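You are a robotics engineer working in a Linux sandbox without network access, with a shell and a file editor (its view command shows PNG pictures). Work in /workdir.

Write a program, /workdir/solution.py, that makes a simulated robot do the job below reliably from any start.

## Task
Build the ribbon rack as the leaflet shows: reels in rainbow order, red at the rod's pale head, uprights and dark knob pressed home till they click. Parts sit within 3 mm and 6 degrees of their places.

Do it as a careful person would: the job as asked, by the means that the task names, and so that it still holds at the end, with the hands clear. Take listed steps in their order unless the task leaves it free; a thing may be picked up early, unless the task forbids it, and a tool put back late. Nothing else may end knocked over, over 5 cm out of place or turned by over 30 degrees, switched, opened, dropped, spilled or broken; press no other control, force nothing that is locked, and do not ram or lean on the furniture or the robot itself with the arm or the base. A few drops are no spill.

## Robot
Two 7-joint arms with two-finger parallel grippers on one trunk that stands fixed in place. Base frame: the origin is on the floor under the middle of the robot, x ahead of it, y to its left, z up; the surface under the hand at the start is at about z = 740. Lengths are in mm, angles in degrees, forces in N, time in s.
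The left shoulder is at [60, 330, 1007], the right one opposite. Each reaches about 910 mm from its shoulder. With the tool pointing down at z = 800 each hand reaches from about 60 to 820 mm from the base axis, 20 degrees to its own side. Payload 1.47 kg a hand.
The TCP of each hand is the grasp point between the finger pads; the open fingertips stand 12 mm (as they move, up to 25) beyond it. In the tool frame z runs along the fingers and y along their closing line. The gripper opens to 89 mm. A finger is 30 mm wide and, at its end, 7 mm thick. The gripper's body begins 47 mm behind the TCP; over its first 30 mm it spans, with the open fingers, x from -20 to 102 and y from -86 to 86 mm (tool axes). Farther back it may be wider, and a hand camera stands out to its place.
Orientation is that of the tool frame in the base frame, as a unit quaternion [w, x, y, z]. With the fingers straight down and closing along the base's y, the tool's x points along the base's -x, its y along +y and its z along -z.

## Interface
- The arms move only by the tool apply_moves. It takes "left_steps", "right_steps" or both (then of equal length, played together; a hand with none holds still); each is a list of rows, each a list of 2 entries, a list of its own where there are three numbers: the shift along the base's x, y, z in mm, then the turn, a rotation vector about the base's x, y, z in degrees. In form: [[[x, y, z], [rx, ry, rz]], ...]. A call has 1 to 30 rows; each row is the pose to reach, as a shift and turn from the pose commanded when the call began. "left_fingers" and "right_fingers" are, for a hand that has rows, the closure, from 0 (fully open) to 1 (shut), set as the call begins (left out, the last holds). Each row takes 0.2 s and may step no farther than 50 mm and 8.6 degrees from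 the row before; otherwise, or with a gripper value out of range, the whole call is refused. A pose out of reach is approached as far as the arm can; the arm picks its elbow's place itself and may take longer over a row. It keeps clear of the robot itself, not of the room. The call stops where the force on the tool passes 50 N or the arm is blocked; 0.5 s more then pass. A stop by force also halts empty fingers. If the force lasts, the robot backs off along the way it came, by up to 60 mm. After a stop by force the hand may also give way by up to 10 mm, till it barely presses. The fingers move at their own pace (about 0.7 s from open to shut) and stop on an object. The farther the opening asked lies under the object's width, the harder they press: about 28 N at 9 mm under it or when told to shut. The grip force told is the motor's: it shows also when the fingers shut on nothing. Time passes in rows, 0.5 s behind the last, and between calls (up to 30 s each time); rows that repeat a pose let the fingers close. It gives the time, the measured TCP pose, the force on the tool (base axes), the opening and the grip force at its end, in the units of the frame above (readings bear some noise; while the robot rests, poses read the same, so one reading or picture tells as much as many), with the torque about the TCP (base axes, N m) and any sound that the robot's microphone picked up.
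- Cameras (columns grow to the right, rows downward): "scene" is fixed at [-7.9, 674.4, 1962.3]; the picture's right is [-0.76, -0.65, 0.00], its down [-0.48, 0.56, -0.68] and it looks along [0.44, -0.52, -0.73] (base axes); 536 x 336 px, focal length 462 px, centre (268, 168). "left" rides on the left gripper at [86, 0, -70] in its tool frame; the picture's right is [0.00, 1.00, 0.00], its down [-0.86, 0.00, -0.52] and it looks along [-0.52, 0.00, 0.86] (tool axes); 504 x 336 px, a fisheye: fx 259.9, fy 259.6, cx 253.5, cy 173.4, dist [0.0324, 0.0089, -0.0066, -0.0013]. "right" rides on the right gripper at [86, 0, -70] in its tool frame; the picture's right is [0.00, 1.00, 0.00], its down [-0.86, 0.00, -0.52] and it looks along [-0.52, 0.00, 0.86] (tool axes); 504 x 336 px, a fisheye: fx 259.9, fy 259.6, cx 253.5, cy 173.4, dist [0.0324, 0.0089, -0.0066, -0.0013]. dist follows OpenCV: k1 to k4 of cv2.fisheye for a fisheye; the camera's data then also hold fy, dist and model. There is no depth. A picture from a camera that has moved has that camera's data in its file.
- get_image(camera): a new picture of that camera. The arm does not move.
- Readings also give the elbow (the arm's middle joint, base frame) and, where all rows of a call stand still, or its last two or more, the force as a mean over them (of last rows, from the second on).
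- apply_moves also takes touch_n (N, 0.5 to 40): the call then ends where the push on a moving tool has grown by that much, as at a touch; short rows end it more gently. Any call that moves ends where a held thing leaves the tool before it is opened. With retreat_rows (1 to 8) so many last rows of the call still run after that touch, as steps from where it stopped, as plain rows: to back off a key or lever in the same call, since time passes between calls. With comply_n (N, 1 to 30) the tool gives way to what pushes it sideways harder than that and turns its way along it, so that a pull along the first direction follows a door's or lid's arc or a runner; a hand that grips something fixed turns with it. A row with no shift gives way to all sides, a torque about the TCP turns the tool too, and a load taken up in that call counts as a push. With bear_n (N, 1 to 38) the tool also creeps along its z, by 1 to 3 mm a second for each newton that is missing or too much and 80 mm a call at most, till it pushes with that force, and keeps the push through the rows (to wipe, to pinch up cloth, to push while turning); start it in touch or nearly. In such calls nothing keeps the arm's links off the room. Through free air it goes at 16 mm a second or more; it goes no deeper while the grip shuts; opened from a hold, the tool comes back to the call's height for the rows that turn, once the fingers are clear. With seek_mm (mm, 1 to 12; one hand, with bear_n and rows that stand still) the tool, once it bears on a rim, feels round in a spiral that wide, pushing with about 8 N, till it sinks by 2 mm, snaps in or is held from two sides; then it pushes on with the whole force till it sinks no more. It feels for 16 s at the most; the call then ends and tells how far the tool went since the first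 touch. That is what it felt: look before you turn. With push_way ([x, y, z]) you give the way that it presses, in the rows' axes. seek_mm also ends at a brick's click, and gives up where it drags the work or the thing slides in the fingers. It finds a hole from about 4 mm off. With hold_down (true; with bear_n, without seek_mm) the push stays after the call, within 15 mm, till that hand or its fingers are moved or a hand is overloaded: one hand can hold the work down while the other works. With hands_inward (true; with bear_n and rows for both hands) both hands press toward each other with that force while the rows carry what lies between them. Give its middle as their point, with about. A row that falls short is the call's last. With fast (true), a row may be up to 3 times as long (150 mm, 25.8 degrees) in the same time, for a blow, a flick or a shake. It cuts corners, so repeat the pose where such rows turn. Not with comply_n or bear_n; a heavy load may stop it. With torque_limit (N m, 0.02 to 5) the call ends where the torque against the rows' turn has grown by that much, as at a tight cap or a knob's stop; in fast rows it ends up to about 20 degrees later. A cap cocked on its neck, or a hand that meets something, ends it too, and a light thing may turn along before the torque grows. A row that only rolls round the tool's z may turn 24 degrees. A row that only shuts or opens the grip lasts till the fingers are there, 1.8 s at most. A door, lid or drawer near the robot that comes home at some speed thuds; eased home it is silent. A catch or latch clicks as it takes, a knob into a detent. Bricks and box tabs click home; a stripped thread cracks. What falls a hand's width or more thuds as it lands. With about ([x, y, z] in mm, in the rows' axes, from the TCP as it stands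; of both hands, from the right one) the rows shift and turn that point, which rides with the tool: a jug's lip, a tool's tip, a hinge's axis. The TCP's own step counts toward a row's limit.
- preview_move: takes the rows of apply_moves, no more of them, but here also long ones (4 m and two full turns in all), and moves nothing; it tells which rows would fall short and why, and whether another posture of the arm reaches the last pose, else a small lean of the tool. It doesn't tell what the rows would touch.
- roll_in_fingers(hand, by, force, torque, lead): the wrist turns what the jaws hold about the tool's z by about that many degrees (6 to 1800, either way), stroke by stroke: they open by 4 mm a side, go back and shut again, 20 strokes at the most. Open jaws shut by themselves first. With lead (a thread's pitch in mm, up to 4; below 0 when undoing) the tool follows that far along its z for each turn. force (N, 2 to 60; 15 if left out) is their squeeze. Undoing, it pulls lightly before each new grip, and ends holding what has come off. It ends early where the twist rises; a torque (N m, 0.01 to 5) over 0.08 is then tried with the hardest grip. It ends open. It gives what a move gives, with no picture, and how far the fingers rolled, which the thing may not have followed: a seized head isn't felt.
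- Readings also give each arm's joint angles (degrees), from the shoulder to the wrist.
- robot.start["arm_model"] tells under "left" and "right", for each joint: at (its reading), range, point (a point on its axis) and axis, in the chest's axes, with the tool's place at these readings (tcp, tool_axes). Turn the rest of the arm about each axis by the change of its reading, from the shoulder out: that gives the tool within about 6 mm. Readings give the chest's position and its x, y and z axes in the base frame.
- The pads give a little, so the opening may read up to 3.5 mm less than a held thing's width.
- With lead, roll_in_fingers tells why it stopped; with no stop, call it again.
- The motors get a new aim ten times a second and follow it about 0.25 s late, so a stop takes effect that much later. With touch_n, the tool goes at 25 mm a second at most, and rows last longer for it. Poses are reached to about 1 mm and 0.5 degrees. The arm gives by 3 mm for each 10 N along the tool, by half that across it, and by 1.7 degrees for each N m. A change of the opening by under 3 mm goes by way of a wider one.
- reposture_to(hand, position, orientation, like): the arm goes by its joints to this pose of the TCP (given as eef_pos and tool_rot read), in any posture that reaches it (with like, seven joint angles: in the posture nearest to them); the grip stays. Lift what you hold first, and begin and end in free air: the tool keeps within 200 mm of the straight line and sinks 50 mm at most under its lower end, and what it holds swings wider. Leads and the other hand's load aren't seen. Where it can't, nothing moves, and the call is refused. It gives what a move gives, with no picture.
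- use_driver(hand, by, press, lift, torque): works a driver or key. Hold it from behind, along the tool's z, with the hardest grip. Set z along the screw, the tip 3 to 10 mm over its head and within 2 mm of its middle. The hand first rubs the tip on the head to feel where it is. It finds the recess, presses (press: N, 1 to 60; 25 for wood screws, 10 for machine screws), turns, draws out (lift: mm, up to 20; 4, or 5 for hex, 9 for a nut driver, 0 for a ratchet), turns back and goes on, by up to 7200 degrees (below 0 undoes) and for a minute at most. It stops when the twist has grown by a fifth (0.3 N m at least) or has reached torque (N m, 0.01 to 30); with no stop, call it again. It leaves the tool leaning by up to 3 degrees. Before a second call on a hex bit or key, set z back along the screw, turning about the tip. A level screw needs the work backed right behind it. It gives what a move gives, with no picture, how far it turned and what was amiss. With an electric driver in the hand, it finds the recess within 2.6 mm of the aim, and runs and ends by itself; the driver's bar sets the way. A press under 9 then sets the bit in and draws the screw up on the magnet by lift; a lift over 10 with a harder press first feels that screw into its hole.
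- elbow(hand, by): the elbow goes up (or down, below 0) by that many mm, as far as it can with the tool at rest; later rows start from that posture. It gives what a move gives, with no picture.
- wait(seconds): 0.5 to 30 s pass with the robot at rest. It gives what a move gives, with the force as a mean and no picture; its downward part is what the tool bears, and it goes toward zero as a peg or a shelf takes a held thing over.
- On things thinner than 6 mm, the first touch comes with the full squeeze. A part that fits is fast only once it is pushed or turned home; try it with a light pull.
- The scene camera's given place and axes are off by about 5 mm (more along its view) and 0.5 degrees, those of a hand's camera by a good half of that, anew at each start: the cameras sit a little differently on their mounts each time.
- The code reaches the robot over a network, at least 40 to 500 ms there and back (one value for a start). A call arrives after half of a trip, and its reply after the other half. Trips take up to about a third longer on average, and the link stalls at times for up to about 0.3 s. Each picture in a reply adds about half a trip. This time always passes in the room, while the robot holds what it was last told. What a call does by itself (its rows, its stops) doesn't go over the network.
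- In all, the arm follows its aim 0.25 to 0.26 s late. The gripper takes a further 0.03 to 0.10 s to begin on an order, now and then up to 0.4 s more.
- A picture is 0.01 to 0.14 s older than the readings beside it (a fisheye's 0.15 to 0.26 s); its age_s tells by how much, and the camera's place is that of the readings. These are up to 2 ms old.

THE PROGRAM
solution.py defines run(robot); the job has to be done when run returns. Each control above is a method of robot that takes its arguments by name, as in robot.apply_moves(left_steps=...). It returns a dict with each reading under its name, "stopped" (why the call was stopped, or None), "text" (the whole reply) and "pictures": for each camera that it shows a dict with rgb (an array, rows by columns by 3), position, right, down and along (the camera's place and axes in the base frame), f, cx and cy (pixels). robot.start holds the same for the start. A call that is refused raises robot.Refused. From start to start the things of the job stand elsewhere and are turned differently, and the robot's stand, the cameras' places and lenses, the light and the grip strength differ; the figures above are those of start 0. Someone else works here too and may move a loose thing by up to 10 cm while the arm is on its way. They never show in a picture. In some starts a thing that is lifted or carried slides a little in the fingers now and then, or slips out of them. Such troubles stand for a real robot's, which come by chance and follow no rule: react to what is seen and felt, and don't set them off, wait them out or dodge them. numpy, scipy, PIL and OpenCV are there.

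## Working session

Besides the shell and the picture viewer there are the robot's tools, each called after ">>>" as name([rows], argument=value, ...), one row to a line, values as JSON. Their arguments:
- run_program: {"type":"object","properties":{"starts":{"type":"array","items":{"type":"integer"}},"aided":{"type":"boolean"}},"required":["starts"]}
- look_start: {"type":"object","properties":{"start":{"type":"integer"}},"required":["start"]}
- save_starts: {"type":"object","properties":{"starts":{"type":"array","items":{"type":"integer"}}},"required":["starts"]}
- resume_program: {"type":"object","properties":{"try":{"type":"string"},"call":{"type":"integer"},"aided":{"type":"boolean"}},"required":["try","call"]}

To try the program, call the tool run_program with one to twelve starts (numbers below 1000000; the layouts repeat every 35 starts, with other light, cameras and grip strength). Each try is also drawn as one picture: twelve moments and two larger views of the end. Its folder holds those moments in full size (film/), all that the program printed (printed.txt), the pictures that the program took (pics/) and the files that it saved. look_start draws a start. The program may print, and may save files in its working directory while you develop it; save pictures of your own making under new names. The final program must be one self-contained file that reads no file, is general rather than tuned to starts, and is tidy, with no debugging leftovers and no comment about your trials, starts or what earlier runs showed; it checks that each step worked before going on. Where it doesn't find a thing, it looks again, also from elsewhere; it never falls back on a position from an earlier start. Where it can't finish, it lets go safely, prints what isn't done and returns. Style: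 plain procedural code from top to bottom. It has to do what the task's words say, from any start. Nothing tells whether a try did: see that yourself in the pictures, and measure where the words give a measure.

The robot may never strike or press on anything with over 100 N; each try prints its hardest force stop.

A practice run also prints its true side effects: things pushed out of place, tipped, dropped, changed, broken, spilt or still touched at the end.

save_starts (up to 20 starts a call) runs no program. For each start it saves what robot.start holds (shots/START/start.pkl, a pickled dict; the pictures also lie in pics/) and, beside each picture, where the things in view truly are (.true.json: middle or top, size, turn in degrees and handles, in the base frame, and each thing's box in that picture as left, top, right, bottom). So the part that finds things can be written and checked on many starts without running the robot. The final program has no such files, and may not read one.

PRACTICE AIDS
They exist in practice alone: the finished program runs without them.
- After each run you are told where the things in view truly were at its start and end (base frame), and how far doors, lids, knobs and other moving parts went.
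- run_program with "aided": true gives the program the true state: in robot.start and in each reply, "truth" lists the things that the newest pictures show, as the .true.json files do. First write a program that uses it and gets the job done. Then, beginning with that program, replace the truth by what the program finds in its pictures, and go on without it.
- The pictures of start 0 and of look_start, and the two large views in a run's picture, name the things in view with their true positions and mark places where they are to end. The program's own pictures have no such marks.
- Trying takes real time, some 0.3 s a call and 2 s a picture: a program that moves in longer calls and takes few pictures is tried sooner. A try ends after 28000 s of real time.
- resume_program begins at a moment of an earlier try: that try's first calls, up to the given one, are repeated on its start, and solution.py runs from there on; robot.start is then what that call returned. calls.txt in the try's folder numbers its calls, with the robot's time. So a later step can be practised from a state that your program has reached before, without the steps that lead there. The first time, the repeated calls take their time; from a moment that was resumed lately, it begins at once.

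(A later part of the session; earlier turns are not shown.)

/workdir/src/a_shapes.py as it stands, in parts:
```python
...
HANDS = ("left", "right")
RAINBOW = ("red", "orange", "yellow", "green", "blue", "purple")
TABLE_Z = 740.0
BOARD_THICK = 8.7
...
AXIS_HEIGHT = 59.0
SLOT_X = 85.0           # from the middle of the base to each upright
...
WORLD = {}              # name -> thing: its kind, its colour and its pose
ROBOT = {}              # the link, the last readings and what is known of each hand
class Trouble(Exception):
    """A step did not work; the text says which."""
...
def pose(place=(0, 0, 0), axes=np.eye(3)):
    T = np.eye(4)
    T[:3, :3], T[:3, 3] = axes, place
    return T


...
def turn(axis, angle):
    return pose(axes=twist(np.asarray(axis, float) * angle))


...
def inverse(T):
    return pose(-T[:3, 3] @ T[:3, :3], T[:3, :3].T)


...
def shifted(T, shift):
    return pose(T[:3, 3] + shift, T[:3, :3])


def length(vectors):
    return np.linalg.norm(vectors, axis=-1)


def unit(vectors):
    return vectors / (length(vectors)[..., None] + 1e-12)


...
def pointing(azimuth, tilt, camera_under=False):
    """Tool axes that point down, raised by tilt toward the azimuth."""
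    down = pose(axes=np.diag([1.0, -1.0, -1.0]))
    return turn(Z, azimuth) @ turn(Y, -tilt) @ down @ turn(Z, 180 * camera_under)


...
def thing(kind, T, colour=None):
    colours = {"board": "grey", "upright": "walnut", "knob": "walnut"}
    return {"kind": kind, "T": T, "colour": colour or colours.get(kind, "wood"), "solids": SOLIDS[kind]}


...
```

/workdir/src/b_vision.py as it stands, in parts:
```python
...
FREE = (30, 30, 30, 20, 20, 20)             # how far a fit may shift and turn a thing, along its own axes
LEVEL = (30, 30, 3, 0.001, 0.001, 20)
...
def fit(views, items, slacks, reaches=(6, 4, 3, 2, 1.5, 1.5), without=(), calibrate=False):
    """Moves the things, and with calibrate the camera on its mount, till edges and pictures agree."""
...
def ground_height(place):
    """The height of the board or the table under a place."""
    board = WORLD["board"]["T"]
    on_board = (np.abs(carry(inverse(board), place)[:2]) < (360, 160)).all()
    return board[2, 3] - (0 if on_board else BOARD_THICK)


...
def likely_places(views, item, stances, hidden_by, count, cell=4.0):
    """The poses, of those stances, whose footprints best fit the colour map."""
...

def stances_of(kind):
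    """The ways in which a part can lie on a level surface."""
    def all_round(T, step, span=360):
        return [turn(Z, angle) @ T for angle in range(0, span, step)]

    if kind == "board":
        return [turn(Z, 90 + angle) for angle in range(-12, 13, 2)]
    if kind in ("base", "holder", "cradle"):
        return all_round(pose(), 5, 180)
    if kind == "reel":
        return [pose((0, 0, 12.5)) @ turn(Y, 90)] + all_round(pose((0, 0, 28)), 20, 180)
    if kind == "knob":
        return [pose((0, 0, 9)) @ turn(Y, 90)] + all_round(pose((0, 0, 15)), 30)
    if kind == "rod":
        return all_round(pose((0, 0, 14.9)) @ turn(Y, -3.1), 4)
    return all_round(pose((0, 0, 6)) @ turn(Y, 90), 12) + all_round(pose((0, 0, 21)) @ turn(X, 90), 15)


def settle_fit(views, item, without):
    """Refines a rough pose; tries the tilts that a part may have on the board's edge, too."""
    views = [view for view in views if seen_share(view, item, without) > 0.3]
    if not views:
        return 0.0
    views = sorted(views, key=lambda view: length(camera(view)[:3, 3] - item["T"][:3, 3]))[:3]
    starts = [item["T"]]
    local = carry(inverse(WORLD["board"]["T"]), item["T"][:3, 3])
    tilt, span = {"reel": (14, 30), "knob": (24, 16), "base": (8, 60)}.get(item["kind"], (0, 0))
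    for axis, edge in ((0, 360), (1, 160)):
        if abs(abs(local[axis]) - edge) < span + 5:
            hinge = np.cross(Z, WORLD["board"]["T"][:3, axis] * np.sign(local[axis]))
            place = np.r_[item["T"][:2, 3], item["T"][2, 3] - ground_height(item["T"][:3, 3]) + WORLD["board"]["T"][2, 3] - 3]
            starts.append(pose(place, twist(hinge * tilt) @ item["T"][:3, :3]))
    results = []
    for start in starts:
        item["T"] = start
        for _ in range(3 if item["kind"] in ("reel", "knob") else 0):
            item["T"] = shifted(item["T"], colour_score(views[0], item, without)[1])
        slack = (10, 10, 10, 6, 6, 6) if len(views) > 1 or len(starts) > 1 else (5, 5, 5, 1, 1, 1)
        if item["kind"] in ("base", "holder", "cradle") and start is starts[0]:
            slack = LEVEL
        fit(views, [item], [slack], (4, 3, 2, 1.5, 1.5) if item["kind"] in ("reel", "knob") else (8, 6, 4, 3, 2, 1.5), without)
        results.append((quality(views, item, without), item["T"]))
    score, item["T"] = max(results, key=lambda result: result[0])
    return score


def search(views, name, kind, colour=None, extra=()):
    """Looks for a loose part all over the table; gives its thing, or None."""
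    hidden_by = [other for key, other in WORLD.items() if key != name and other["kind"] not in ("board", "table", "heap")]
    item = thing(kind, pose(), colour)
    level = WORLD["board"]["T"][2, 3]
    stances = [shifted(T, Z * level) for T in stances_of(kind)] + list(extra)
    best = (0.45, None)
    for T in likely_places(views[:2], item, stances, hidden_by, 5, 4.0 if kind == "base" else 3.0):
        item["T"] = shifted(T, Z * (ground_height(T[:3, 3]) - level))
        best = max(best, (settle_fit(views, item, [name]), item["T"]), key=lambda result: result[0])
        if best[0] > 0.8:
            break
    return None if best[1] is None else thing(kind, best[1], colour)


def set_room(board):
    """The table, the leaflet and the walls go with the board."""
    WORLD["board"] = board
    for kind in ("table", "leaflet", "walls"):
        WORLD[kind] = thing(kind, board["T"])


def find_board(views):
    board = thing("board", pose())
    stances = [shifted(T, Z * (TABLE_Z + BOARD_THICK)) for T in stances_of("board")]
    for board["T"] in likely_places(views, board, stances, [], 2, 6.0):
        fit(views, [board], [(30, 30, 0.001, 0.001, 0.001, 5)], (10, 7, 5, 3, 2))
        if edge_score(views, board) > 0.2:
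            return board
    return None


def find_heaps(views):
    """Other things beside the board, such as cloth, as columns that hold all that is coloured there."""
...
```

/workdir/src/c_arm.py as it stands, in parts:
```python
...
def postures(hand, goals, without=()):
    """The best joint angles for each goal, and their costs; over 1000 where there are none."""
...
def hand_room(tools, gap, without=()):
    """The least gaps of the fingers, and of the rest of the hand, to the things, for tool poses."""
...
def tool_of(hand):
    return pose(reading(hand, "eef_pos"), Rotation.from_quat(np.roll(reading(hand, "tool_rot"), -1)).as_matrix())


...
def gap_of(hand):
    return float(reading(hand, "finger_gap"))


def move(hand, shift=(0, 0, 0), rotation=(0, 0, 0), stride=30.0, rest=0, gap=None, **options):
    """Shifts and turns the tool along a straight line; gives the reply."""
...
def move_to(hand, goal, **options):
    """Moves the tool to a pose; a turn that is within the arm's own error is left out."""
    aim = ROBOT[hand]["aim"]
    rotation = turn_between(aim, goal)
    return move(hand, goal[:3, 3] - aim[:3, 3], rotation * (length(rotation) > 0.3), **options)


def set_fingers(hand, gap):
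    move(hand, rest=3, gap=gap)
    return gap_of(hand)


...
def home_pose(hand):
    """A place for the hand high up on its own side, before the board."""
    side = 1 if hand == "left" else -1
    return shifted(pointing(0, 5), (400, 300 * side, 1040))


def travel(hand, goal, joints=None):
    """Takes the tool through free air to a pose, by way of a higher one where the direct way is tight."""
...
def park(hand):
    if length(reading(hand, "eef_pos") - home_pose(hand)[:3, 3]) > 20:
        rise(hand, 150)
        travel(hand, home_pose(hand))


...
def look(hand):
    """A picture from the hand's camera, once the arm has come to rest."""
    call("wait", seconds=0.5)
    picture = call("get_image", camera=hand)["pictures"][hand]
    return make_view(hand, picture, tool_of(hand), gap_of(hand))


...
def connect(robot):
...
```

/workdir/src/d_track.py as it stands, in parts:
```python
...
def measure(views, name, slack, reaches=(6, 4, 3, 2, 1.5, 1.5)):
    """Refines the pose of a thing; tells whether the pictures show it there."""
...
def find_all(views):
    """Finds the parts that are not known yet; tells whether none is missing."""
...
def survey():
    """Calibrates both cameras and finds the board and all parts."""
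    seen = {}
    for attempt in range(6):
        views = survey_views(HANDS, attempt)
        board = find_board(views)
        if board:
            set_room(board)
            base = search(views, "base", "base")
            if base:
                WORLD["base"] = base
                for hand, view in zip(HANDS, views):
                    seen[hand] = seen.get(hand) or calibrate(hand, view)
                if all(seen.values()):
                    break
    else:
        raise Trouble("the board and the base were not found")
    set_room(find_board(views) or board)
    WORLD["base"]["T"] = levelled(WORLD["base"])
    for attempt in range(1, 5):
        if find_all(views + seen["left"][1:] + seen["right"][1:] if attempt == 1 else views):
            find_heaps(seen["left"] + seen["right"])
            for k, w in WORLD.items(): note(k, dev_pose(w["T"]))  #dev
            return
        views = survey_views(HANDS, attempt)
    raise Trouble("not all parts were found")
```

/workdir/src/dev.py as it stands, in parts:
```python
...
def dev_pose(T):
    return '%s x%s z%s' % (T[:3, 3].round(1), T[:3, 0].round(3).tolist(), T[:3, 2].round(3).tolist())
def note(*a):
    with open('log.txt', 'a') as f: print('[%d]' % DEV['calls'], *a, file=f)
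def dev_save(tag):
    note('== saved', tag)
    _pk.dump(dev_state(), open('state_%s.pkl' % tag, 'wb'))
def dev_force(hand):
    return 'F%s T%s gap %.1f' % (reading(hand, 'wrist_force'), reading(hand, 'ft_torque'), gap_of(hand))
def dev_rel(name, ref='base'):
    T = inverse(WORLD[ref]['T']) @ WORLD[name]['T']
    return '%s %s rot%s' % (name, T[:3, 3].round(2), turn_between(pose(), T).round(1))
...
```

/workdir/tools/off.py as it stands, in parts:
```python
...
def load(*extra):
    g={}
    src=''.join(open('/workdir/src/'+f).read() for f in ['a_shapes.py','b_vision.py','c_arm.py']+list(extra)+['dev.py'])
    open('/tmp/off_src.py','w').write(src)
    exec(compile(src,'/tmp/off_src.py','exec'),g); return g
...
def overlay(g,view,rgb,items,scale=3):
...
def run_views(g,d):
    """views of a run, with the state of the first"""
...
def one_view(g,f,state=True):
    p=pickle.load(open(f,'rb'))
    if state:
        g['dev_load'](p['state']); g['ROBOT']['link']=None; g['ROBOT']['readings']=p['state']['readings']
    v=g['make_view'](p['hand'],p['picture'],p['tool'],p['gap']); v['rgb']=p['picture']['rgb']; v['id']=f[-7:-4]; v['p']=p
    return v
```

View /workdir/v/a.png

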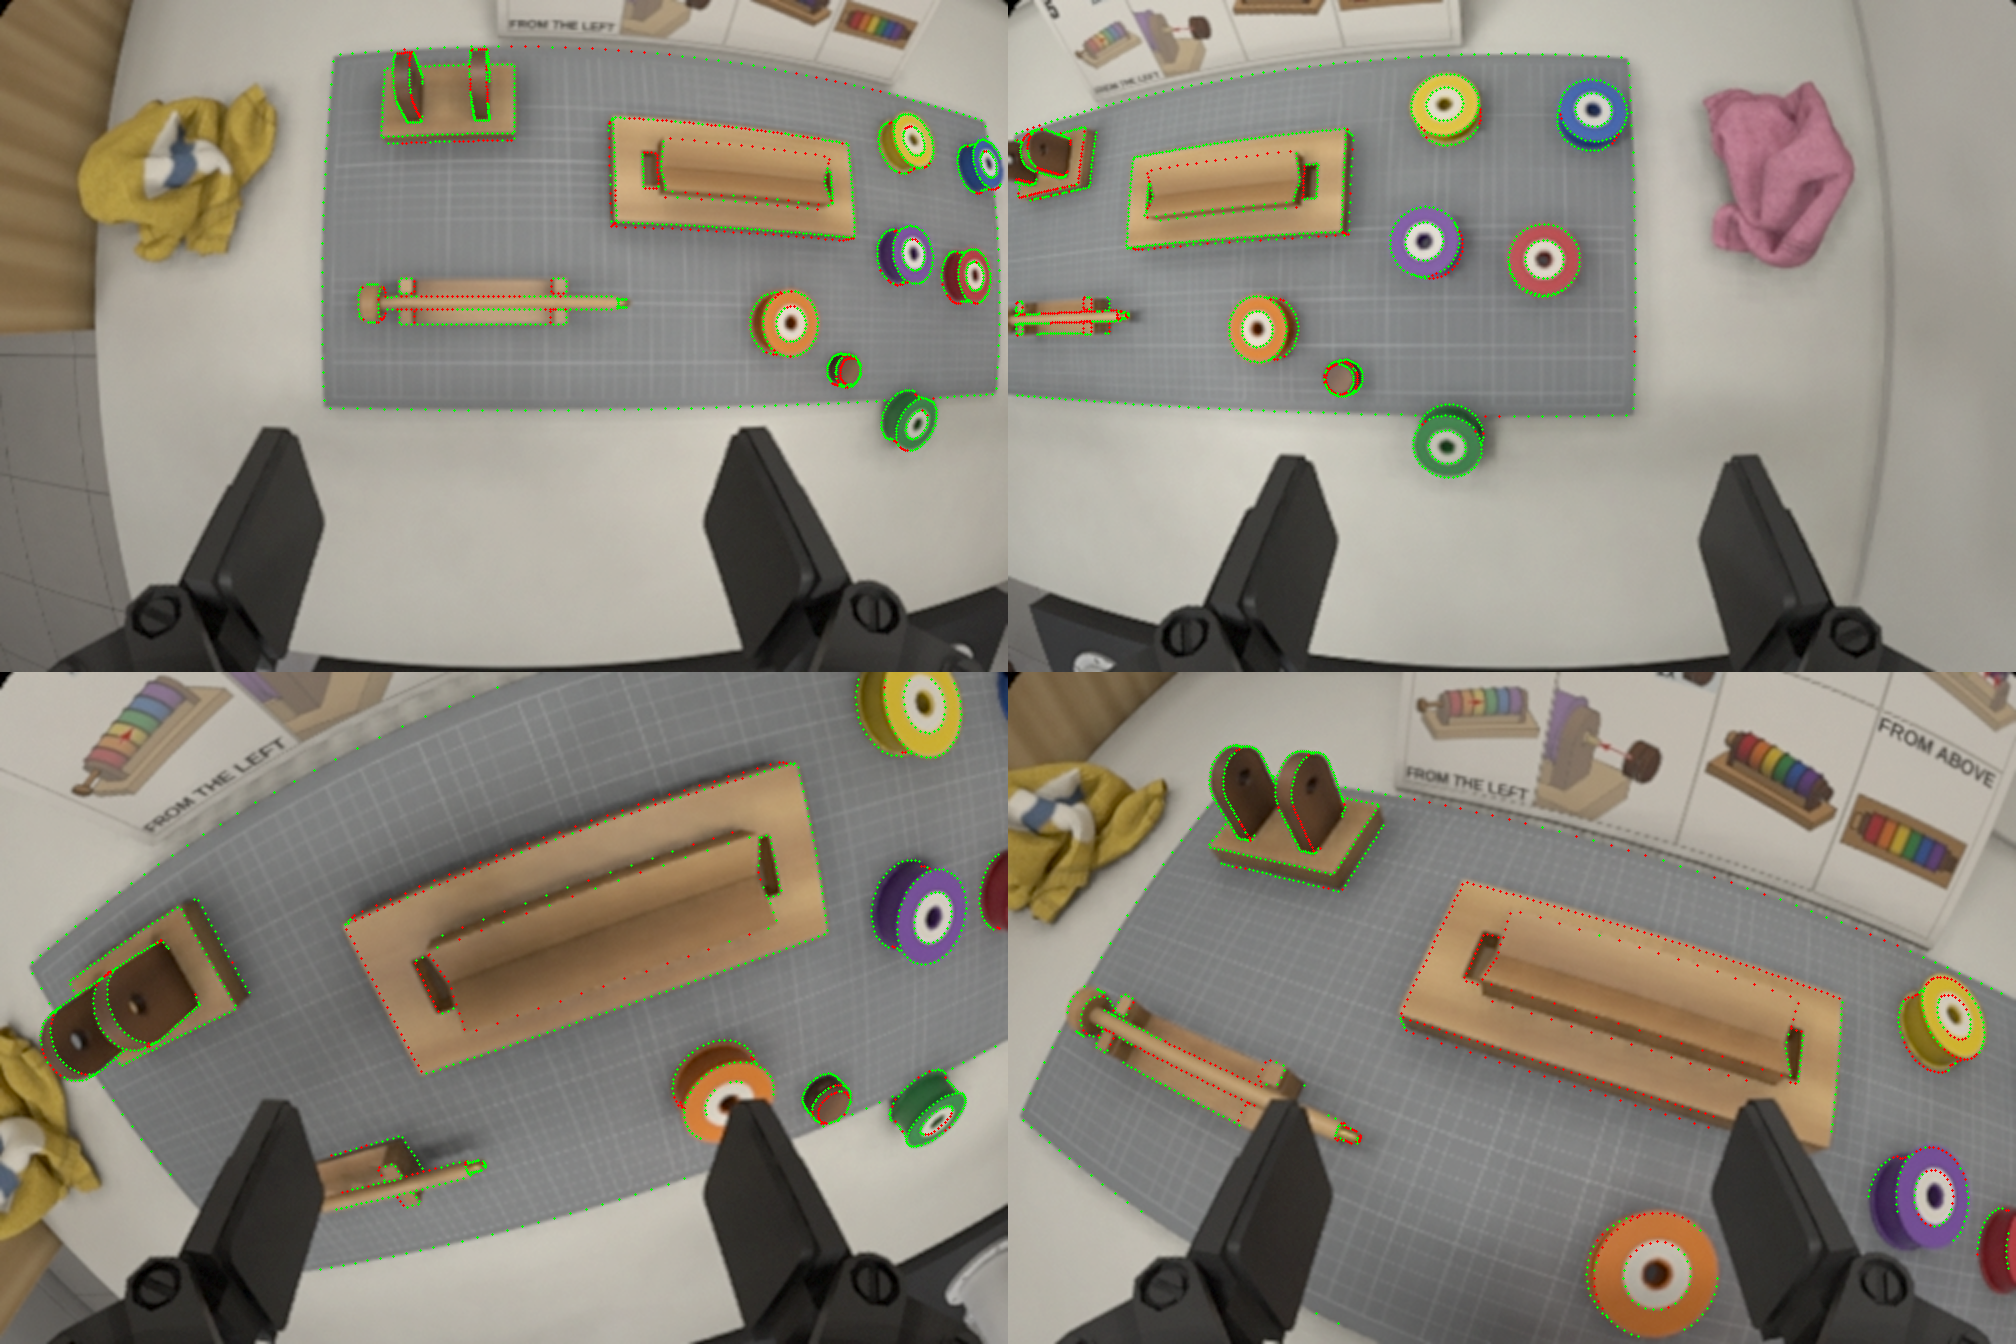

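```bash
cd /workdir && python3 - <<'EOF'
p='/workdir/src/b_vision.py'; s=open(p).read()
a=s.index('def search('); b=s.index('def set_room')
s=s[:a]+'''def search(views, name, kind, colour=None):
    """Looks for a loose part all over the table, first lying as it usually does; gives its thing, or None."""
    hidden_by = [other for key, other in WORLD.items() if key != name and other["kind"] not in ("board", "table", "heap")]
    item = thing(kind, pose(), colour)
    level = WORLD["board"]["T"][2, 3]
    best = (0.5, None)
    for doubt, stances in zip((0, 0.08), stances_of(kind)):
        for T in likely_places(views[:2], item, [shifted(T, Z * level) for T in stances], hidden_by, 4, 4.0 if kind == "base" else 3.0):
            item["T"] = shifted(T, Z * (ground_height(T[:3, 3]) - level))
            best = max(best, (settle_fit(views, item, [name]) - doubt, item["T"]), key=lambda result: result[0])
            if best[0] > 0.7:
                break
        if best[0] > 0.7:
            break
    return None if best[1] is None else thing(kind, best[1], colour)


'''+s[b:]
a=s.index('def stances_of('); b=s.index('def settle_fit')
s=s[:a]+'''def stances_of(kind):
    """The usual ways, and the other ways, in which a part can lie on a level surface."""
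    def all_round(T, step, span=360):
        return [turn(Z, angle) @ T for angle in range(0, span, step)]

    if kind == "reel":
        return [pose((0, 0, 12.5)) @ turn(Y, 90)], all_round(pose((0, 0, 28)), 20, 180)
    if kind == "knob":
        return [pose((0, 0, 9)) @ turn(Y, 90)], all_round(pose((0, 0, 15)), 30)
    if kind == "rod":
        return all_round(pose((0, 0, 14.9)) @ turn(Y, -3.1), 4), []
    if kind == "upright":
        return all_round(pose((0, 0, 6)) @ turn(Y, 90), 12), all_round(pose((0, 0, 21)) @ turn(X, 90), 15)
    return all_round(pose(), 5, 180), []


'''+s[b:]
s=s.replace('''    stances = [shifted(T, Z * (TABLE_Z + BOARD_THICK)) for T in stances_of("board")]
''','''    stances = [pose((0, 0, TABLE_Z + BOARD_THICK)) @ turn(Z, 90 + angle) for angle in range(-12, 13, 2)]
''')
open(p,'w').write(s)
EOF
cat > src/e_grasp.py <<'EOF'


# ---------------------------------------------------------------- taking and carrying parts

def grips_of(kind):
    """The ways to hold a part in its place on the rack: tool pose in the part's frame, width, cost."""
    def tool(azimuth, tilt, camera_under, place):
        return shifted(pointing(azimuth, tilt, camera_under), place)

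    if kind == "base":
        return [(tool(azimuth, tilt, False, (x, 0, 47 + tilt / 8)), 44, tilt / 15 + abs(x) / 8)
                for azimuth in (0, 180) for tilt in (0, 15, 30) for x in (0, -25, 25)]
    if kind == "upright":
        return [(tool(azimuth, tilt, under, (0, 0, 11 + tilt / 10)), 12, tilt / 15 + 2 * (not under))
                for azimuth in (90, -90) for tilt in (0, 12, 24) for under in (False, True)]
    if kind == "reel":
        return [(turn(X, lean) @ tool(0, 40, True, (-15.5 - shallow, 0, 8)), 56, abs(lean) / 5 + shallow)
                for lean in (0, -7, 7, -14, 14) for shallow in (0, 4)]
    if kind == "knob":
        return [(turn(X, lean) @ tool(0, 40, True, (-21, 0, 11)), 30, abs(lean) / 10) for lean in (0, -15, 15, -30, 30)]
    return [(turn(X, lean) @ tool(180, 45, False, (-45, 0, 12)), 10, abs(lean) / 10) for lean in (0, -15, 15, -30, 30)]


def symmetries_of(kind):
    flips = [pose(), turn(Z, 180)] if kind in ("base", "upright", "reel") else [pose()]
    return [flip @ turn(X, roll) for flip in flips for roll in range(0, 360, 360 if kind in ("base", "upright") else 10)]


def way_out(tool):
    """Up, as nearly as the fingers can go without moving sideways."""
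    return unit(Z - tool[:3, 1] * tool[2, 1])


def room_cost(tools, gaps, without):
    """The cost of a tight fit of the hand at these poses; over 1000 where it would hit something."""
    ground = {name for name in ("board", "table", "base", "holder", "cradle")}
    cost = np.zeros(len(tools))
    for gap in gaps:
        fingers, hand = hand_room(tools, gap, without)
        loose = hand_room(tools, gap, list(without) + list(ground))[0]
        cost = np.maximum(cost, 1000 * (np.minimum(fingers, hand - 2) < 0.8) + np.maximum(0, 12 - hand) ** 2 / 8
                          + np.maximum(0, 7 - loose) ** 2 / 3 + np.maximum(0, 2.4 - fingers) * 4)
    return cost


def plan_grasp(name, goal, hands):
    """The best hand and grip that both take the part where it lies and bring it to the goal."""
    item, plans = WORLD[name], []
    grips = grips_of(item["kind"])
    for hand, handicap in hands.items():
        ends = [goal @ grip for grip, _, _ in grips]
        end_costs = postures(hand, ends, [name])[1] + [cost for _, _, cost in grips]
        end_costs += [room_cost([end], [width + 8], [name])[0] for end, (_, width, _) in zip(ends, grips)]
        for k in [k for k in np.argsort(end_costs)[:8] if end_costs[k] < 1000]:
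            if plans and end_costs[k] + handicap + 2 > min(plan[0] for plan in plans):
                break
            grip, width, _ = grips[k]
            tools = [item["T"] @ symmetry @ grip for symmetry in symmetries_of(item["kind"])]
            tools = [tool for tool in tools if tool[2, 2] < -0.3]
            if not tools:
                continue
            costs = np.maximum(room_cost(tools, [width, width + 16], [name]),
                               room_cost([shifted(tool, 25 * way_out(tool)) for tool in tools], [width + 16], [name]))
            tools, costs = [tool for tool, cost in zip(tools, costs) if cost < 1000], costs[costs < 1000]
            if tools:
                joints, reach_costs = postures(hand, tools, [name])
                costs += reach_costs + end_costs[k] + handicap
                plans.append((costs.min(), hand, grip, width, tools[costs.argmin()], joints[costs.argmin()]))
    if not plans or min(plan[0] for plan in plans) > 1000:
        raise Trouble("no hand can take the %s where it lies" % name)
    note('plan', name, [(round(p[0], 1), p[1]) for p in plans])  #dev
    return min(plans, key=lambda plan: plan[0])[1:]


def take(name, goal, hands):
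    """Picks a part up; gives the hand that holds it."""
    hand, grip, width, tool, joints = plan_grasp(name, goal, hands)
    WORLD[name]["T"] = tool @ inverse(grip)
    travel(hand, shifted(tool, 60 * way_out(tool)), joints)
    set_fingers(hand, width + 16)
    measure([look(hand)], name, (5, 5, 5, 0.3, 0.3, 0.3))
    tool = WORLD[name]["T"] @ grip
    move_to(hand, shifted(tool, 22 * way_out(tool)))
    move_to(hand, tool, touch_n=6)
    note('at grasp', dev_force(hand), tool_of(hand)[:3, 3] - tool[:3, 3])  #dev
    measure([look(hand)], name, (3, 3, 3, 0.3, 0.3, 0.3), (3, 2, 1.5))
    grip = inverse(tool_of(hand)) @ WORLD[name]["T"]
    set_fingers(hand, max(0, width - 14))
    note('closed', dev_force(hand), grip[:3, 3])  #dev
    grip[1, 3] = 0
    WORLD[name].pop("on", None)
    ROBOT[hand].update(load=name, grip=grip, width=gap_of(hand))
    move(hand, 60 * way_out(tool), stride=15)
    note('lifted', dev_force(hand))  #dev
    return hand


def release(hand, gap):
    name = ROBOT[hand]["load"]
    ROBOT[hand]["load"] = None
    WORLD[name]["on"] = "base"
    set_fingers(hand, gap)
EOF
cat > src/t_up.py <<'EOF'


def fit_upright(name, side):
    spot = pose((SLOT_X * side, 0, AXIS_HEIGHT))
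    hand = take(name, WORLD["base"]["T"] @ spot, {"left": 0, "right": 5})
    v = look(hand)
    travel(hand, WORLD["base"]["T"] @ shifted(spot, Z * 50) @ inverse(ROBOT[hand]["grip"]))
    v = look(hand)
    measure([v], "base", LEVEL)
    goal = WORLD["base"]["T"] @ shifted(spot, Z * 19) @ inverse(ROBOT[hand]["grip"])
    for _ in range(4):
        move_to(hand, goal)
        note(dev_rel(name))
        if length((tool_of(hand) - goal)[:2, 3]) < 0.5: break
        move(hand, Z * 0.3)
    v = look(hand)
    for f in (3, 10, 20, 30):
        move(hand, rest=4, bear_n=f, push_way=[0, 0, -1])
        note(f, dev_rel(name), dev_force(hand))
    v = look(hand)
    release(hand, 30)
    move(hand, Z * 50)
    v = look(hand)
    measure([v], name, (3, 3, 3, 2, 2, 2))
    note(dev_rel(name))


def run(robot):
    connect(robot)
    survey()
    dev_save('survey')
    park("right")
    fit_upright("upright 2", 1)
    fit_upright("upright 1", -1)
    dev_save('uprights')
EOF
cat > tools/build.sh <<'EOF'
#!/bin/bash
# dev build: build.sh extra files...
cd /workdir/src; cat a_shapes.py b_vision.py c_arm.py dev.py d_track.py e_grasp.py "$@" > ../solution.py
EOF
tools/build.sh t_up.py
cat > /tmp/t3.py <<'EOF'
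import sys; sys.path.insert(0,'/workdir/tools')
from off import *
g=load('d_track.py','e_grasp.py'); globals().update({k:v for k,v in g.items() if not k.startswith('__')})
g['note']=print
for d in sys.argv[1:]:
    V=run_views(g,d)
    set_room(find_board(V[:2]))
    WORLD['base']=search(V[:2],'base','base')
    for h in HANDS:
        vs=[v for v in V if v['hand']==h]
        fit(vs,[WORLD['base']],[FREE],(9,7,5,4,3,2,1.5,1.5),calibrate=True)
    set_room(find_board(V[:2]))
    t=time.time(); print(find_all(V),time.time()-t); find_heaps(V); print(dev_pose(WORLD['knob']['T']))
    B=WORLD['base']['T']
    for h in HANDS:
        ROBOT['readings'][h+'_joint angles']=postures(h,[home_pose(h)])[0][0]; ROBOT['readings'][h+'_eef_pos']=home_pose(h)[:3,3]
    for name,spot,hands in [('upright 2',(85,0,59),{'left':0,'right':5}),('upright 1',(-85,0,59),{'left':0,'right':5})]+[(c,(-13,0,59),{'right':0}) for c in RAINBOW]+[('rod',(210,0,59),{'left':0}),('knob',(-102,0,59),{'right':0})]:
        t=time.time()
        try:
            r=plan_grasp(name,B@pose(spot),hands); print(r[0],r[3][:3,2],r[4],round(time.time()-t,1))
        except Trouble as e: print(e)
EOF
python3 /tmp/t3.py runs/007_start8 runs/007_start0
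```

```text
Traceback (most recent call last):
  File "/tmp/t3.py", line 11, in <module>
    fit(vs,[WORLD['base']],[FREE],(9,7,5,4,3,2,1.5,1.5),calibrate=True)
    ~~~^^^^^^^^^^^^^^^^^^^^^^^^^^^^^^^^^^^^^^^^^^^^^^^^^^^^^^^^^^^^^^^^
  File "/tmp/off_src.py", line 407, in fit
    points, rates, miss, weight = match_edges(view, item, neighbours(item, without), reach)
                                  ~~~~~~~~~~~^^^^^^^^^^^^^^^^^^^^^^^^^^^^^^^^^^^^^^^^^^^^^^
  File "/tmp/off_src.py", line 383, in match_edges
    found = edges(item["kind"], carry(inverse(item["T"]), camera(view)[:3, 3]))
                  ~~~~^^^^^^^^
TypeError: 'NoneType' object is not subscriptable
```

```bash
cd /workdir && sed -i 's/def search(views, name, kind, colour=None):/def search(views, name, kind, colour=None, least=0.5):/; s/    best = (0.5, None)/    best = (least, None)/' src/b_vision.py && sed -i 's/base = search(views, "base", "base")/base = search(views, "base", "base", least=0.25)/' src/d_track.py && sed -i "s/search(V\[:2\],'base','base')/search(V[:2],'base','base',least=.25)/" /tmp/t3.py && python3 /tmp/t3.py runs/007_start8 runs/007_start0
```

```text
True 13.116174697875977
[495.9 -63.8 757.5] x[0.0, -0.0, -1.0] z[1.0, 0.0, 0.0]
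plan upright 2 [(np.float64(0.2), 'left')]
left [-0.  0. -1.] [-0.34 47.47  0.75 72.1  -0.64 60.43  0.65] 0.8
plan upright 1 [(np.float64(6.8), 'left'), (np.float64(5.8), 'left'), (np.float64(3.4), 'left')]
left [ 0.21  0.   -0.98] [ 3.33 39.29  2.34 89.8  -4.05 39.04  8.04] 0.7
plan red [(np.float64(2.6), 'right')]
right [ 0.38 -0.66 -0.64] [ 24.39  33.69   3.37 112.63 -68.36  57.7  138.89] 0.7
plan orange [(np.float64(2.2), 'right')]
right [ 0.38 -0.66 -0.64] [ 52.48  52.25  -0.33  79.1  -46.2   77.95 134.64] 0.8
plan yellow [(np.float64(2.3), 'right')]
right [ 0.38 -0.66 -0.64] [ 30.74  59.34  -2.02  68.12 -54.8   65.94 119.61] 0.9
plan green [(np.float64(4.0), 'right')]
right [-0.45  0.49 -0.75] [ -25.89   33.08   35.76  119.71   18.24   58.2  -147.34] 0.8
plan blue [(np.float64(2.3), 'right')]
right [ 0.38 -0.66 -0.64] [ 18.38  48.48  -0.09  87.64 -65.95  55.16 124.22] 0.9
plan purple [(np.float64(2.3), 'right')]
right [ 0.26 -0.72 -0.64] [ 36.88  47.83  -0.49  87.32 -50.06  72.25 134.66] 0.9
plan rod [(np.float64(13.1), 'left'), (np.float64(9.8), 'left')]
left [-0.   -0.71 -0.71] [ -22.75   30.64   10.04  114.1    46.63   58.58 -136.92] 0.5
plan knob [(np.float64(2.1), 'right')]
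right [-0.38  0.66 -0.64] [  12.49   37.07   -0.39  105.75   51.93   68.41 -141.86] 1.0
True 11.467180490493774
[ 616.4 -157.6  758.1] x[-0.0, -0.0, -1.0] z[1.0, 0.0, -0.0]
plan upright 2 [(np.float64(7.7), 'left'), (np.float64(5.9), 'left'), (np.float64(3.4), 'left')]
left [ 0.21 -0.   -0.98] [ 6.78 50.43  2.58 70.33 -4.89 47.47 10.67] 0.5
plan upright 1 [(np.float64(20.4), 'left'), (np.float64(2005.2), 'right'), (np.float64(2007.2), 'right'), (np.float64(2008.1), 'right'), (np.float64(2008.2), 'right'), (np.float64(2008.3), 'right'), (np.float64(2008.9), 'right'), (np.float64(2009.2), 'right'), (np.float64(2010.9), 'right')]
left [ 0.41 -0.   -0.91] [   2.67   46.92   13.64   82.44  -28.16   30.29 -148.63] 1.2
plan red [(np.float64(2.6), 'right')]
right [ 0.38 -0.66 -0.64] [ 11.92  37.53  -5.68 107.16 -76.74  43.28 131.1 ] 0.9
plan orange [(np.float64(2.1), 'right')]
right [-0.59  0.49 -0.64] [  13.05   50.71    0.23   80.78   37.95   85.14 -142.81] 1.0
plan yellow [(np.float64(2.9), 'right')]
right [ 0.26  0.72 -0.64] [  -5.61   52.46    5.1    81.45   63.53   49.76 -118.09] 0.9
plan green [(np.float64(2.8), 'right')]
right [ 0.26 -0.72 -0.64] [ 32.88  26.94  -3.96 124.05 -59.53  58.55 145.45] 1.0
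plan blue [(np.float64(2.9), 'right')]
right [ 0.38 -0.46 -0.8 ] [  0.41  45.47  -3.6   91.09 -55.48  29.57 108.97] 1.4
plan purple [(np.float64(2.3), 'right')]
right [ 0.38 -0.66 -0.64] [ 20.76  42.15   0.92  98.51 -67.65  55.75 130.54] 0.7
plan rod [(np.float64(12.6), 'left'), (np.float64(11.5), 'left'), (np.float64(14.2), 'left')]
left [-0.01 -0.71 -0.71] [   0.53   35.34   -2.98  105.77   57.94   59.11 -133.09] 0.6
plan knob [(np.float64(2.3), 'right')]
right [ 0.13 -0.75 -0.64] [ 34.27  52.79   0.26  77.67 -45.28  79.96 135.38] 0.6
```

```bash
cd /workdir && tools/build.sh t_up.py
```

```text
(no output)
```

>>> run_program(starts=[8], aided=true)

```text
start 8: the program ran to its end; ended at 136 s after 99 calls; force stops 0; side effects: none; picture: runs/008_start8/film.png
truly, at the start (base frame, mm): ribbon rack base middle [663.0, 50.0, 769.0], turned -90.0 degrees; ribbon rod middle [552.0, 261.0, 774.0], turned 0.0 degrees; red ribbon reel middle [592.0, -231.0, 761.0], turned -50.0 degrees; orange ribbon reel middle [538.0, 10.0, 761.0], turned -90.0 degrees; yellow ribbon reel middle [723.0, -150.0, 761.0], turned -90.0 degrees; green ribbon reel middle [444.0, -153.0, 758.0], turned -148.0 degrees; blue ribbon reel middle [718.0, -272.0, 761.0], turned 27.0 degrees; purple ribbon reel middle [607.0, -136.0, 761.0], turned 118.0 degrees; walnut upright middle [723.0, 328.0, 790.0], turned -90.0 degrees; walnut upright middle [723.0, 272.0, 790.0], turned -90.0 degrees; walnut end knob middle [496.0, -62.0, 758.0], turned -173.0 degrees; yellow baby t-shirt middle [676.0, 554.0, 772.0]
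truly, at the end (base frame, mm): ribbon rack base middle [667.0, 48.0, 769.0], turned -90.0 degrees; ribbon rod middle [552.0, 261.0, 774.0], turned 0.0 degrees; red ribbon reel middle [592.0, -231.0, 761.0], turned -50.0 degrees; orange ribbon reel middle [538.0, 10.0, 761.0], turned -90.0 degrees; yellow ribbon reel middle [723.0, -150.0, 761.0], turned -90.0 degrees; green ribbon reel middle [444.0, -153.0, 758.0], turned -148.0 degrees; blue ribbon reel middle [718.0, -272.0, 761.0], turned 27.0 degrees; purple ribbon reel middle [607.0, -136.0, 761.0], turned 118.0 degrees; walnut upright middle [667.0, 133.0, 792.0], turned -90.0 degrees; walnut upright middle [667.0, -37.0, 792.0], turned -90.0 degrees; walnut end knob middle [496.0, -62.0, 758.0], turned -173.0 degrees; grey project board middle [623.0, 50.0, 744.0], turned -90.0 degrees; ribbon rack leaflet middle [891.0, 50.0, 873.0], turned -90.0 degrees; rod cradle middle [553.0, 270.0, 762.0], turned -90.0 degrees; upright holder middle [723.0, 300.0, 758.0], turned -90.0 degrees; pink baby t-shirt middle [677.0, -447.0, 773.0]
```

```bash
cd /workdir; cat $(ls -d runs/* | tail -1)/log.txt
```

```text
[19] calibrate left [-0.83  2.71  6.93] [-0.18 -0.13  0.12] [0.73 0.8  0.75 0.86 0.79] [664.   49.7 749.3] x[0.001, 1.0, -0.001] z[0.0, 0.001, 1.0]
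[32] calibrate right [-0.61 -3.09  0.9 ] [ 0.   -0.   -0.09] [0.75 0.82 0.72 0.86 0.81] [663.3  48.9 749.1] x[-0.001, 1.0, -0.001] z[-0.003, 0.001, 1.0]
[32] board [623.9  49.1 748.7] x[0.0, 1.0, -0.0] z[0.0, 0.0, 1.0]
[32] table [623.9  49.1 748.7] x[0.0, 1.0, -0.0] z[0.0, 0.0, 1.0]
[32] leaflet [623.9  49.1 748.7] x[0.0, 1.0, -0.0] z[0.0, 0.0, 1.0]
[32] walls [623.9  49.1 748.7] x[0.0, 1.0, -0.0] z[0.0, 0.0, 1.0]
[32] base [663.3  48.9 749.1] x[-0.002, 1.0, -0.0] z[-0.0, 0.0, 1.0]
[32] holder [724.  300.3 748.4] x[-0.002, 1.0, -0.0] z[0.0, 0.0, 1.0]
[32] cradle [554.  270.3 749.1] x[0.002, 1.0, 0.0] z[-0.0, -0.0, 1.0]
[32] red [ 592.5 -232.2  762.8] x[0.0, -0.0, -1.0] z[1.0, -0.0, 0.0]
[32] orange [538.3   8.9 761.6] x[0.0, 0.0, -1.0] z[1.0, 0.0, 0.0]
[32] yellow [ 723.6 -151.5  761.8] x[0.0, -0.0, -1.0] z[1.0, 0.0, 0.0]
[32] green [ 442.1 -155.4  756.3] x[0.196, -0.004, -0.981] z[0.981, -0.0, 0.196]
[32] blue [ 719.  -273.6  762.2] x[0.0, -0.0, -1.0] z[1.0, -0.0, 0.0]
[32] purple [ 607.5 -137.3  762.3] x[0.0, -0.0, -1.0] z[1.0, -0.0, 0.0]
[32] knob [495.6 -64.  756.3] x[0.0, -0.0, -1.0] z[1.0, 0.0, 0.0]
[32] upright 1 [724.1 272.3 806.4] x[-0.002, 1.0, -0.0] z[0.0, 0.0, 1.0]
[32] upright 2 [724.  328.3 806.4] x[-0.002, 1.0, -0.0] z[0.0, 0.0, 1.0]
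[32] rod [554.1 350.3 774.6] x[0.002, 1.0, 0.0] z[-0.0, -0.0, 1.0]
[32] heap -1 [623.9  49.1 748.7] x[0.0, 1.0, -0.0] z[0.0, 0.0, 1.0]
[32] heap 1 [623.9  49.1 748.7] x[0.0, 1.0, -0.0] z[0.0, 0.0, 1.0]
[32] == saved survey
[33] plan upright 2 [(np.float64(0.2), 'left')]
[37] measure upright 2 q 0.86 by [ 0.23 -0.54  1.27] [ 0.04 -0.03  0.01]
[39] at grasp F[ 0.  -0.4  0. ] T[0.01 0.01 0.02] gap 27.7 [ 1.22 -0.43  0.71]
[41] measure upright 2 q 0.65 by [-0.76 -0.46 -0.52] [-0.03 -0.01 -0.02]
[42] closed F[-0.2  0.9 -0.2] T[0.   0.01 0.02] gap 11.8 [-2.07 -0.   12.63]
[43] lifted F[ 0.6 -0.1 -0.5] T[-0.01 -0.02 -0.02] gap 11.8
[49] measure base q 0.81 by [0.68 0.55 0.45] [-0.   -0.   -0.12]
[50] upright 2 [85.97 -0.13 76.82] rot[-0. -0.  0.]
[52] upright 2 [85.77 -0.53 77.92] rot[-0.  -0.   0.1]
[54] upright 2 [85.77 -0.43 77.92] rot[-0. -0.  0.]
[56] upright 2 [85.77 -0.33 77.92] rot[-0.  -0.   0.1]
[60] 3 upright 2 [85.2  -0.43 75.32] rot[-0.  -0.1  0.1] F[-0.5  0.5  3.3] T[ 0.06  0.08 -0.01] gap 11.8
[61]    <61 apply_moves heard: snap || 
[61] 10 upright 2 [85.4  -0.1  74.61] rot[-0.4 -0.1  0. ] F[-6.4  3.6  9.3] T[ 0.09 -0.05 -0.05] gap 11.8
[62] 20 upright 2 [85.3  -0.6  74.61] rot[-0.4 -0.1 -0.1] F[-12.1   4.   20.6] T[ 0.14  0.25 -0.09] gap 11.8
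[63] 30 upright 2 [84.95 -2.86 70.9 ] rot[-0.6  0.1 -0.1] F[-8.9  5.  22.8] T[ 0.16  0.27 -0.09] gap 11.8
[69] measure upright 2 q 0.60 by [ 2.42 -0.8  -2.01] [ 0.31 -0.09 -0.06]
[69] upright 2 [84.16 -5.38 68.89] rot[-0.7 -0.2 -0.1]
[69] plan upright 1 [(np.float64(6.8), 'left'), (np.float64(5.8), 'left'), (np.float64(3.4), 'left')]
[74] measure upright 1 q 0.79 by [-0.5  -0.85  0.39] [ 0.06 -0.02 -0.01]
[76] at grasp F[-0.6  0.   0. ] T[-0.02  0.01  0.  ] gap 28.2 [-1.27  0.69  0.08]
[78] measure upright 1 q 0.65 by [-0.36 -0.09  0.19] [-0.03 -0.01 -0.04]
[79] closed F[0.6 0.4 0.3] T[-0.02 -0.01  0.02] gap 12.0 [-1.57  0.71 12.23]
[80] lifted F[ 0.2 -0.2 -0.4] T[ 0.02  0.   -0.01] gap 12.0
[86] measure base q 0.82 by [ 2.07 -0.59 -0.29] [-0.   -0.   -0.39]
[87] upright 1 [-85.06  -0.43  78.65] rot[-0.  -0.1  0.3]
[90] 3 upright 1 [-85.16  -0.23  73.15] rot[-0.  -0.1  0.3] F[-1.2 -0.2  3.9] T[ 0.05  0.04 -0.02] gap 12.0
[91] 10 upright 1 [-85.26  -0.33  72.45] rot[-0.  -0.1  0.3] F[-4.6  2.1  9.7] T[ 0.08  0.22 -0.04] gap 12.0
[92]    <92 apply_moves heard: snap || 
[92] 20 upright 1 [-84.98  -0.58  59.45] rot[-0.3  0.   0.1] F[-11.5   6.9  19.1] T[0.14 0.27 0.19] gap 12.0
[93] 30 upright 1 [-85.3   -4.33  52.57] rot[-1.   0.3  0.2] F[-9.2  6.1 23.5] T[0.2  0.15 0.11] gap 12.0
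[99] measure upright 1 q 0.53 by [-1.62 -0.36  4.5 ] [ 0.94 -0.12 -0.39]
[99] upright 1 [-85.4   -4.53  52.57] rot[-1.   0.3  0.2]
[99] == saved uprights
```

```bash
cd /workdir && cat > tools/show.py <<'EOF'
import sys; sys.path.insert(0,'/workdir/tools')
from off import *
import cv2,numpy as np
g=load()
d=sys.argv[1]
if d.isdigit(): d=glob.glob('/workdir/runs/%03d_*'%int(d))[0]
scale=float(sys.argv[2]); cols=int(sys.argv[3]); ov=int(sys.argv[4])
ims=[]
for n in sys.argv[5:]:
    v=one_view(g,'%s/v%03d.pkl'%(d,int(n)))
    im=overlay(g,v,v['rgb'],g['WORLD'].values() if ov else [],scale); cv2.putText(im,n,(5,20),0,.7,(0,255,255),2); ims.append(im)
while len(ims)%cols: ims.append(ims[0]*0)
cv2.imwrite('/workdir/v/a.png',np.vstack([np.hstack(ims[i:i+cols]) for i in range(0,len(ims),cols)]))
EOF
ls runs/008_start8/*.pkl | xargs -n1 basename | tr '\n' ' '; python3 tools/show.py 8 1.3 3 0 37 41 45 49 59 65 69 89 95
```

```text
state_survey.pkl state_uprights.pkl v004.pkl v006.pkl v010.pkl v013.pkl v016.pkl v019.pkl v023.pkl v026.pkl v029.pkl v032.pkl v037.pkl v041.pkl v045.pkl v049.pkl v059.pkl v065.pkl v069.pkl v074.pkl v078.pkl v082.pkl v086.pkl v089.pkl v095.pkl v099.pkl 
```

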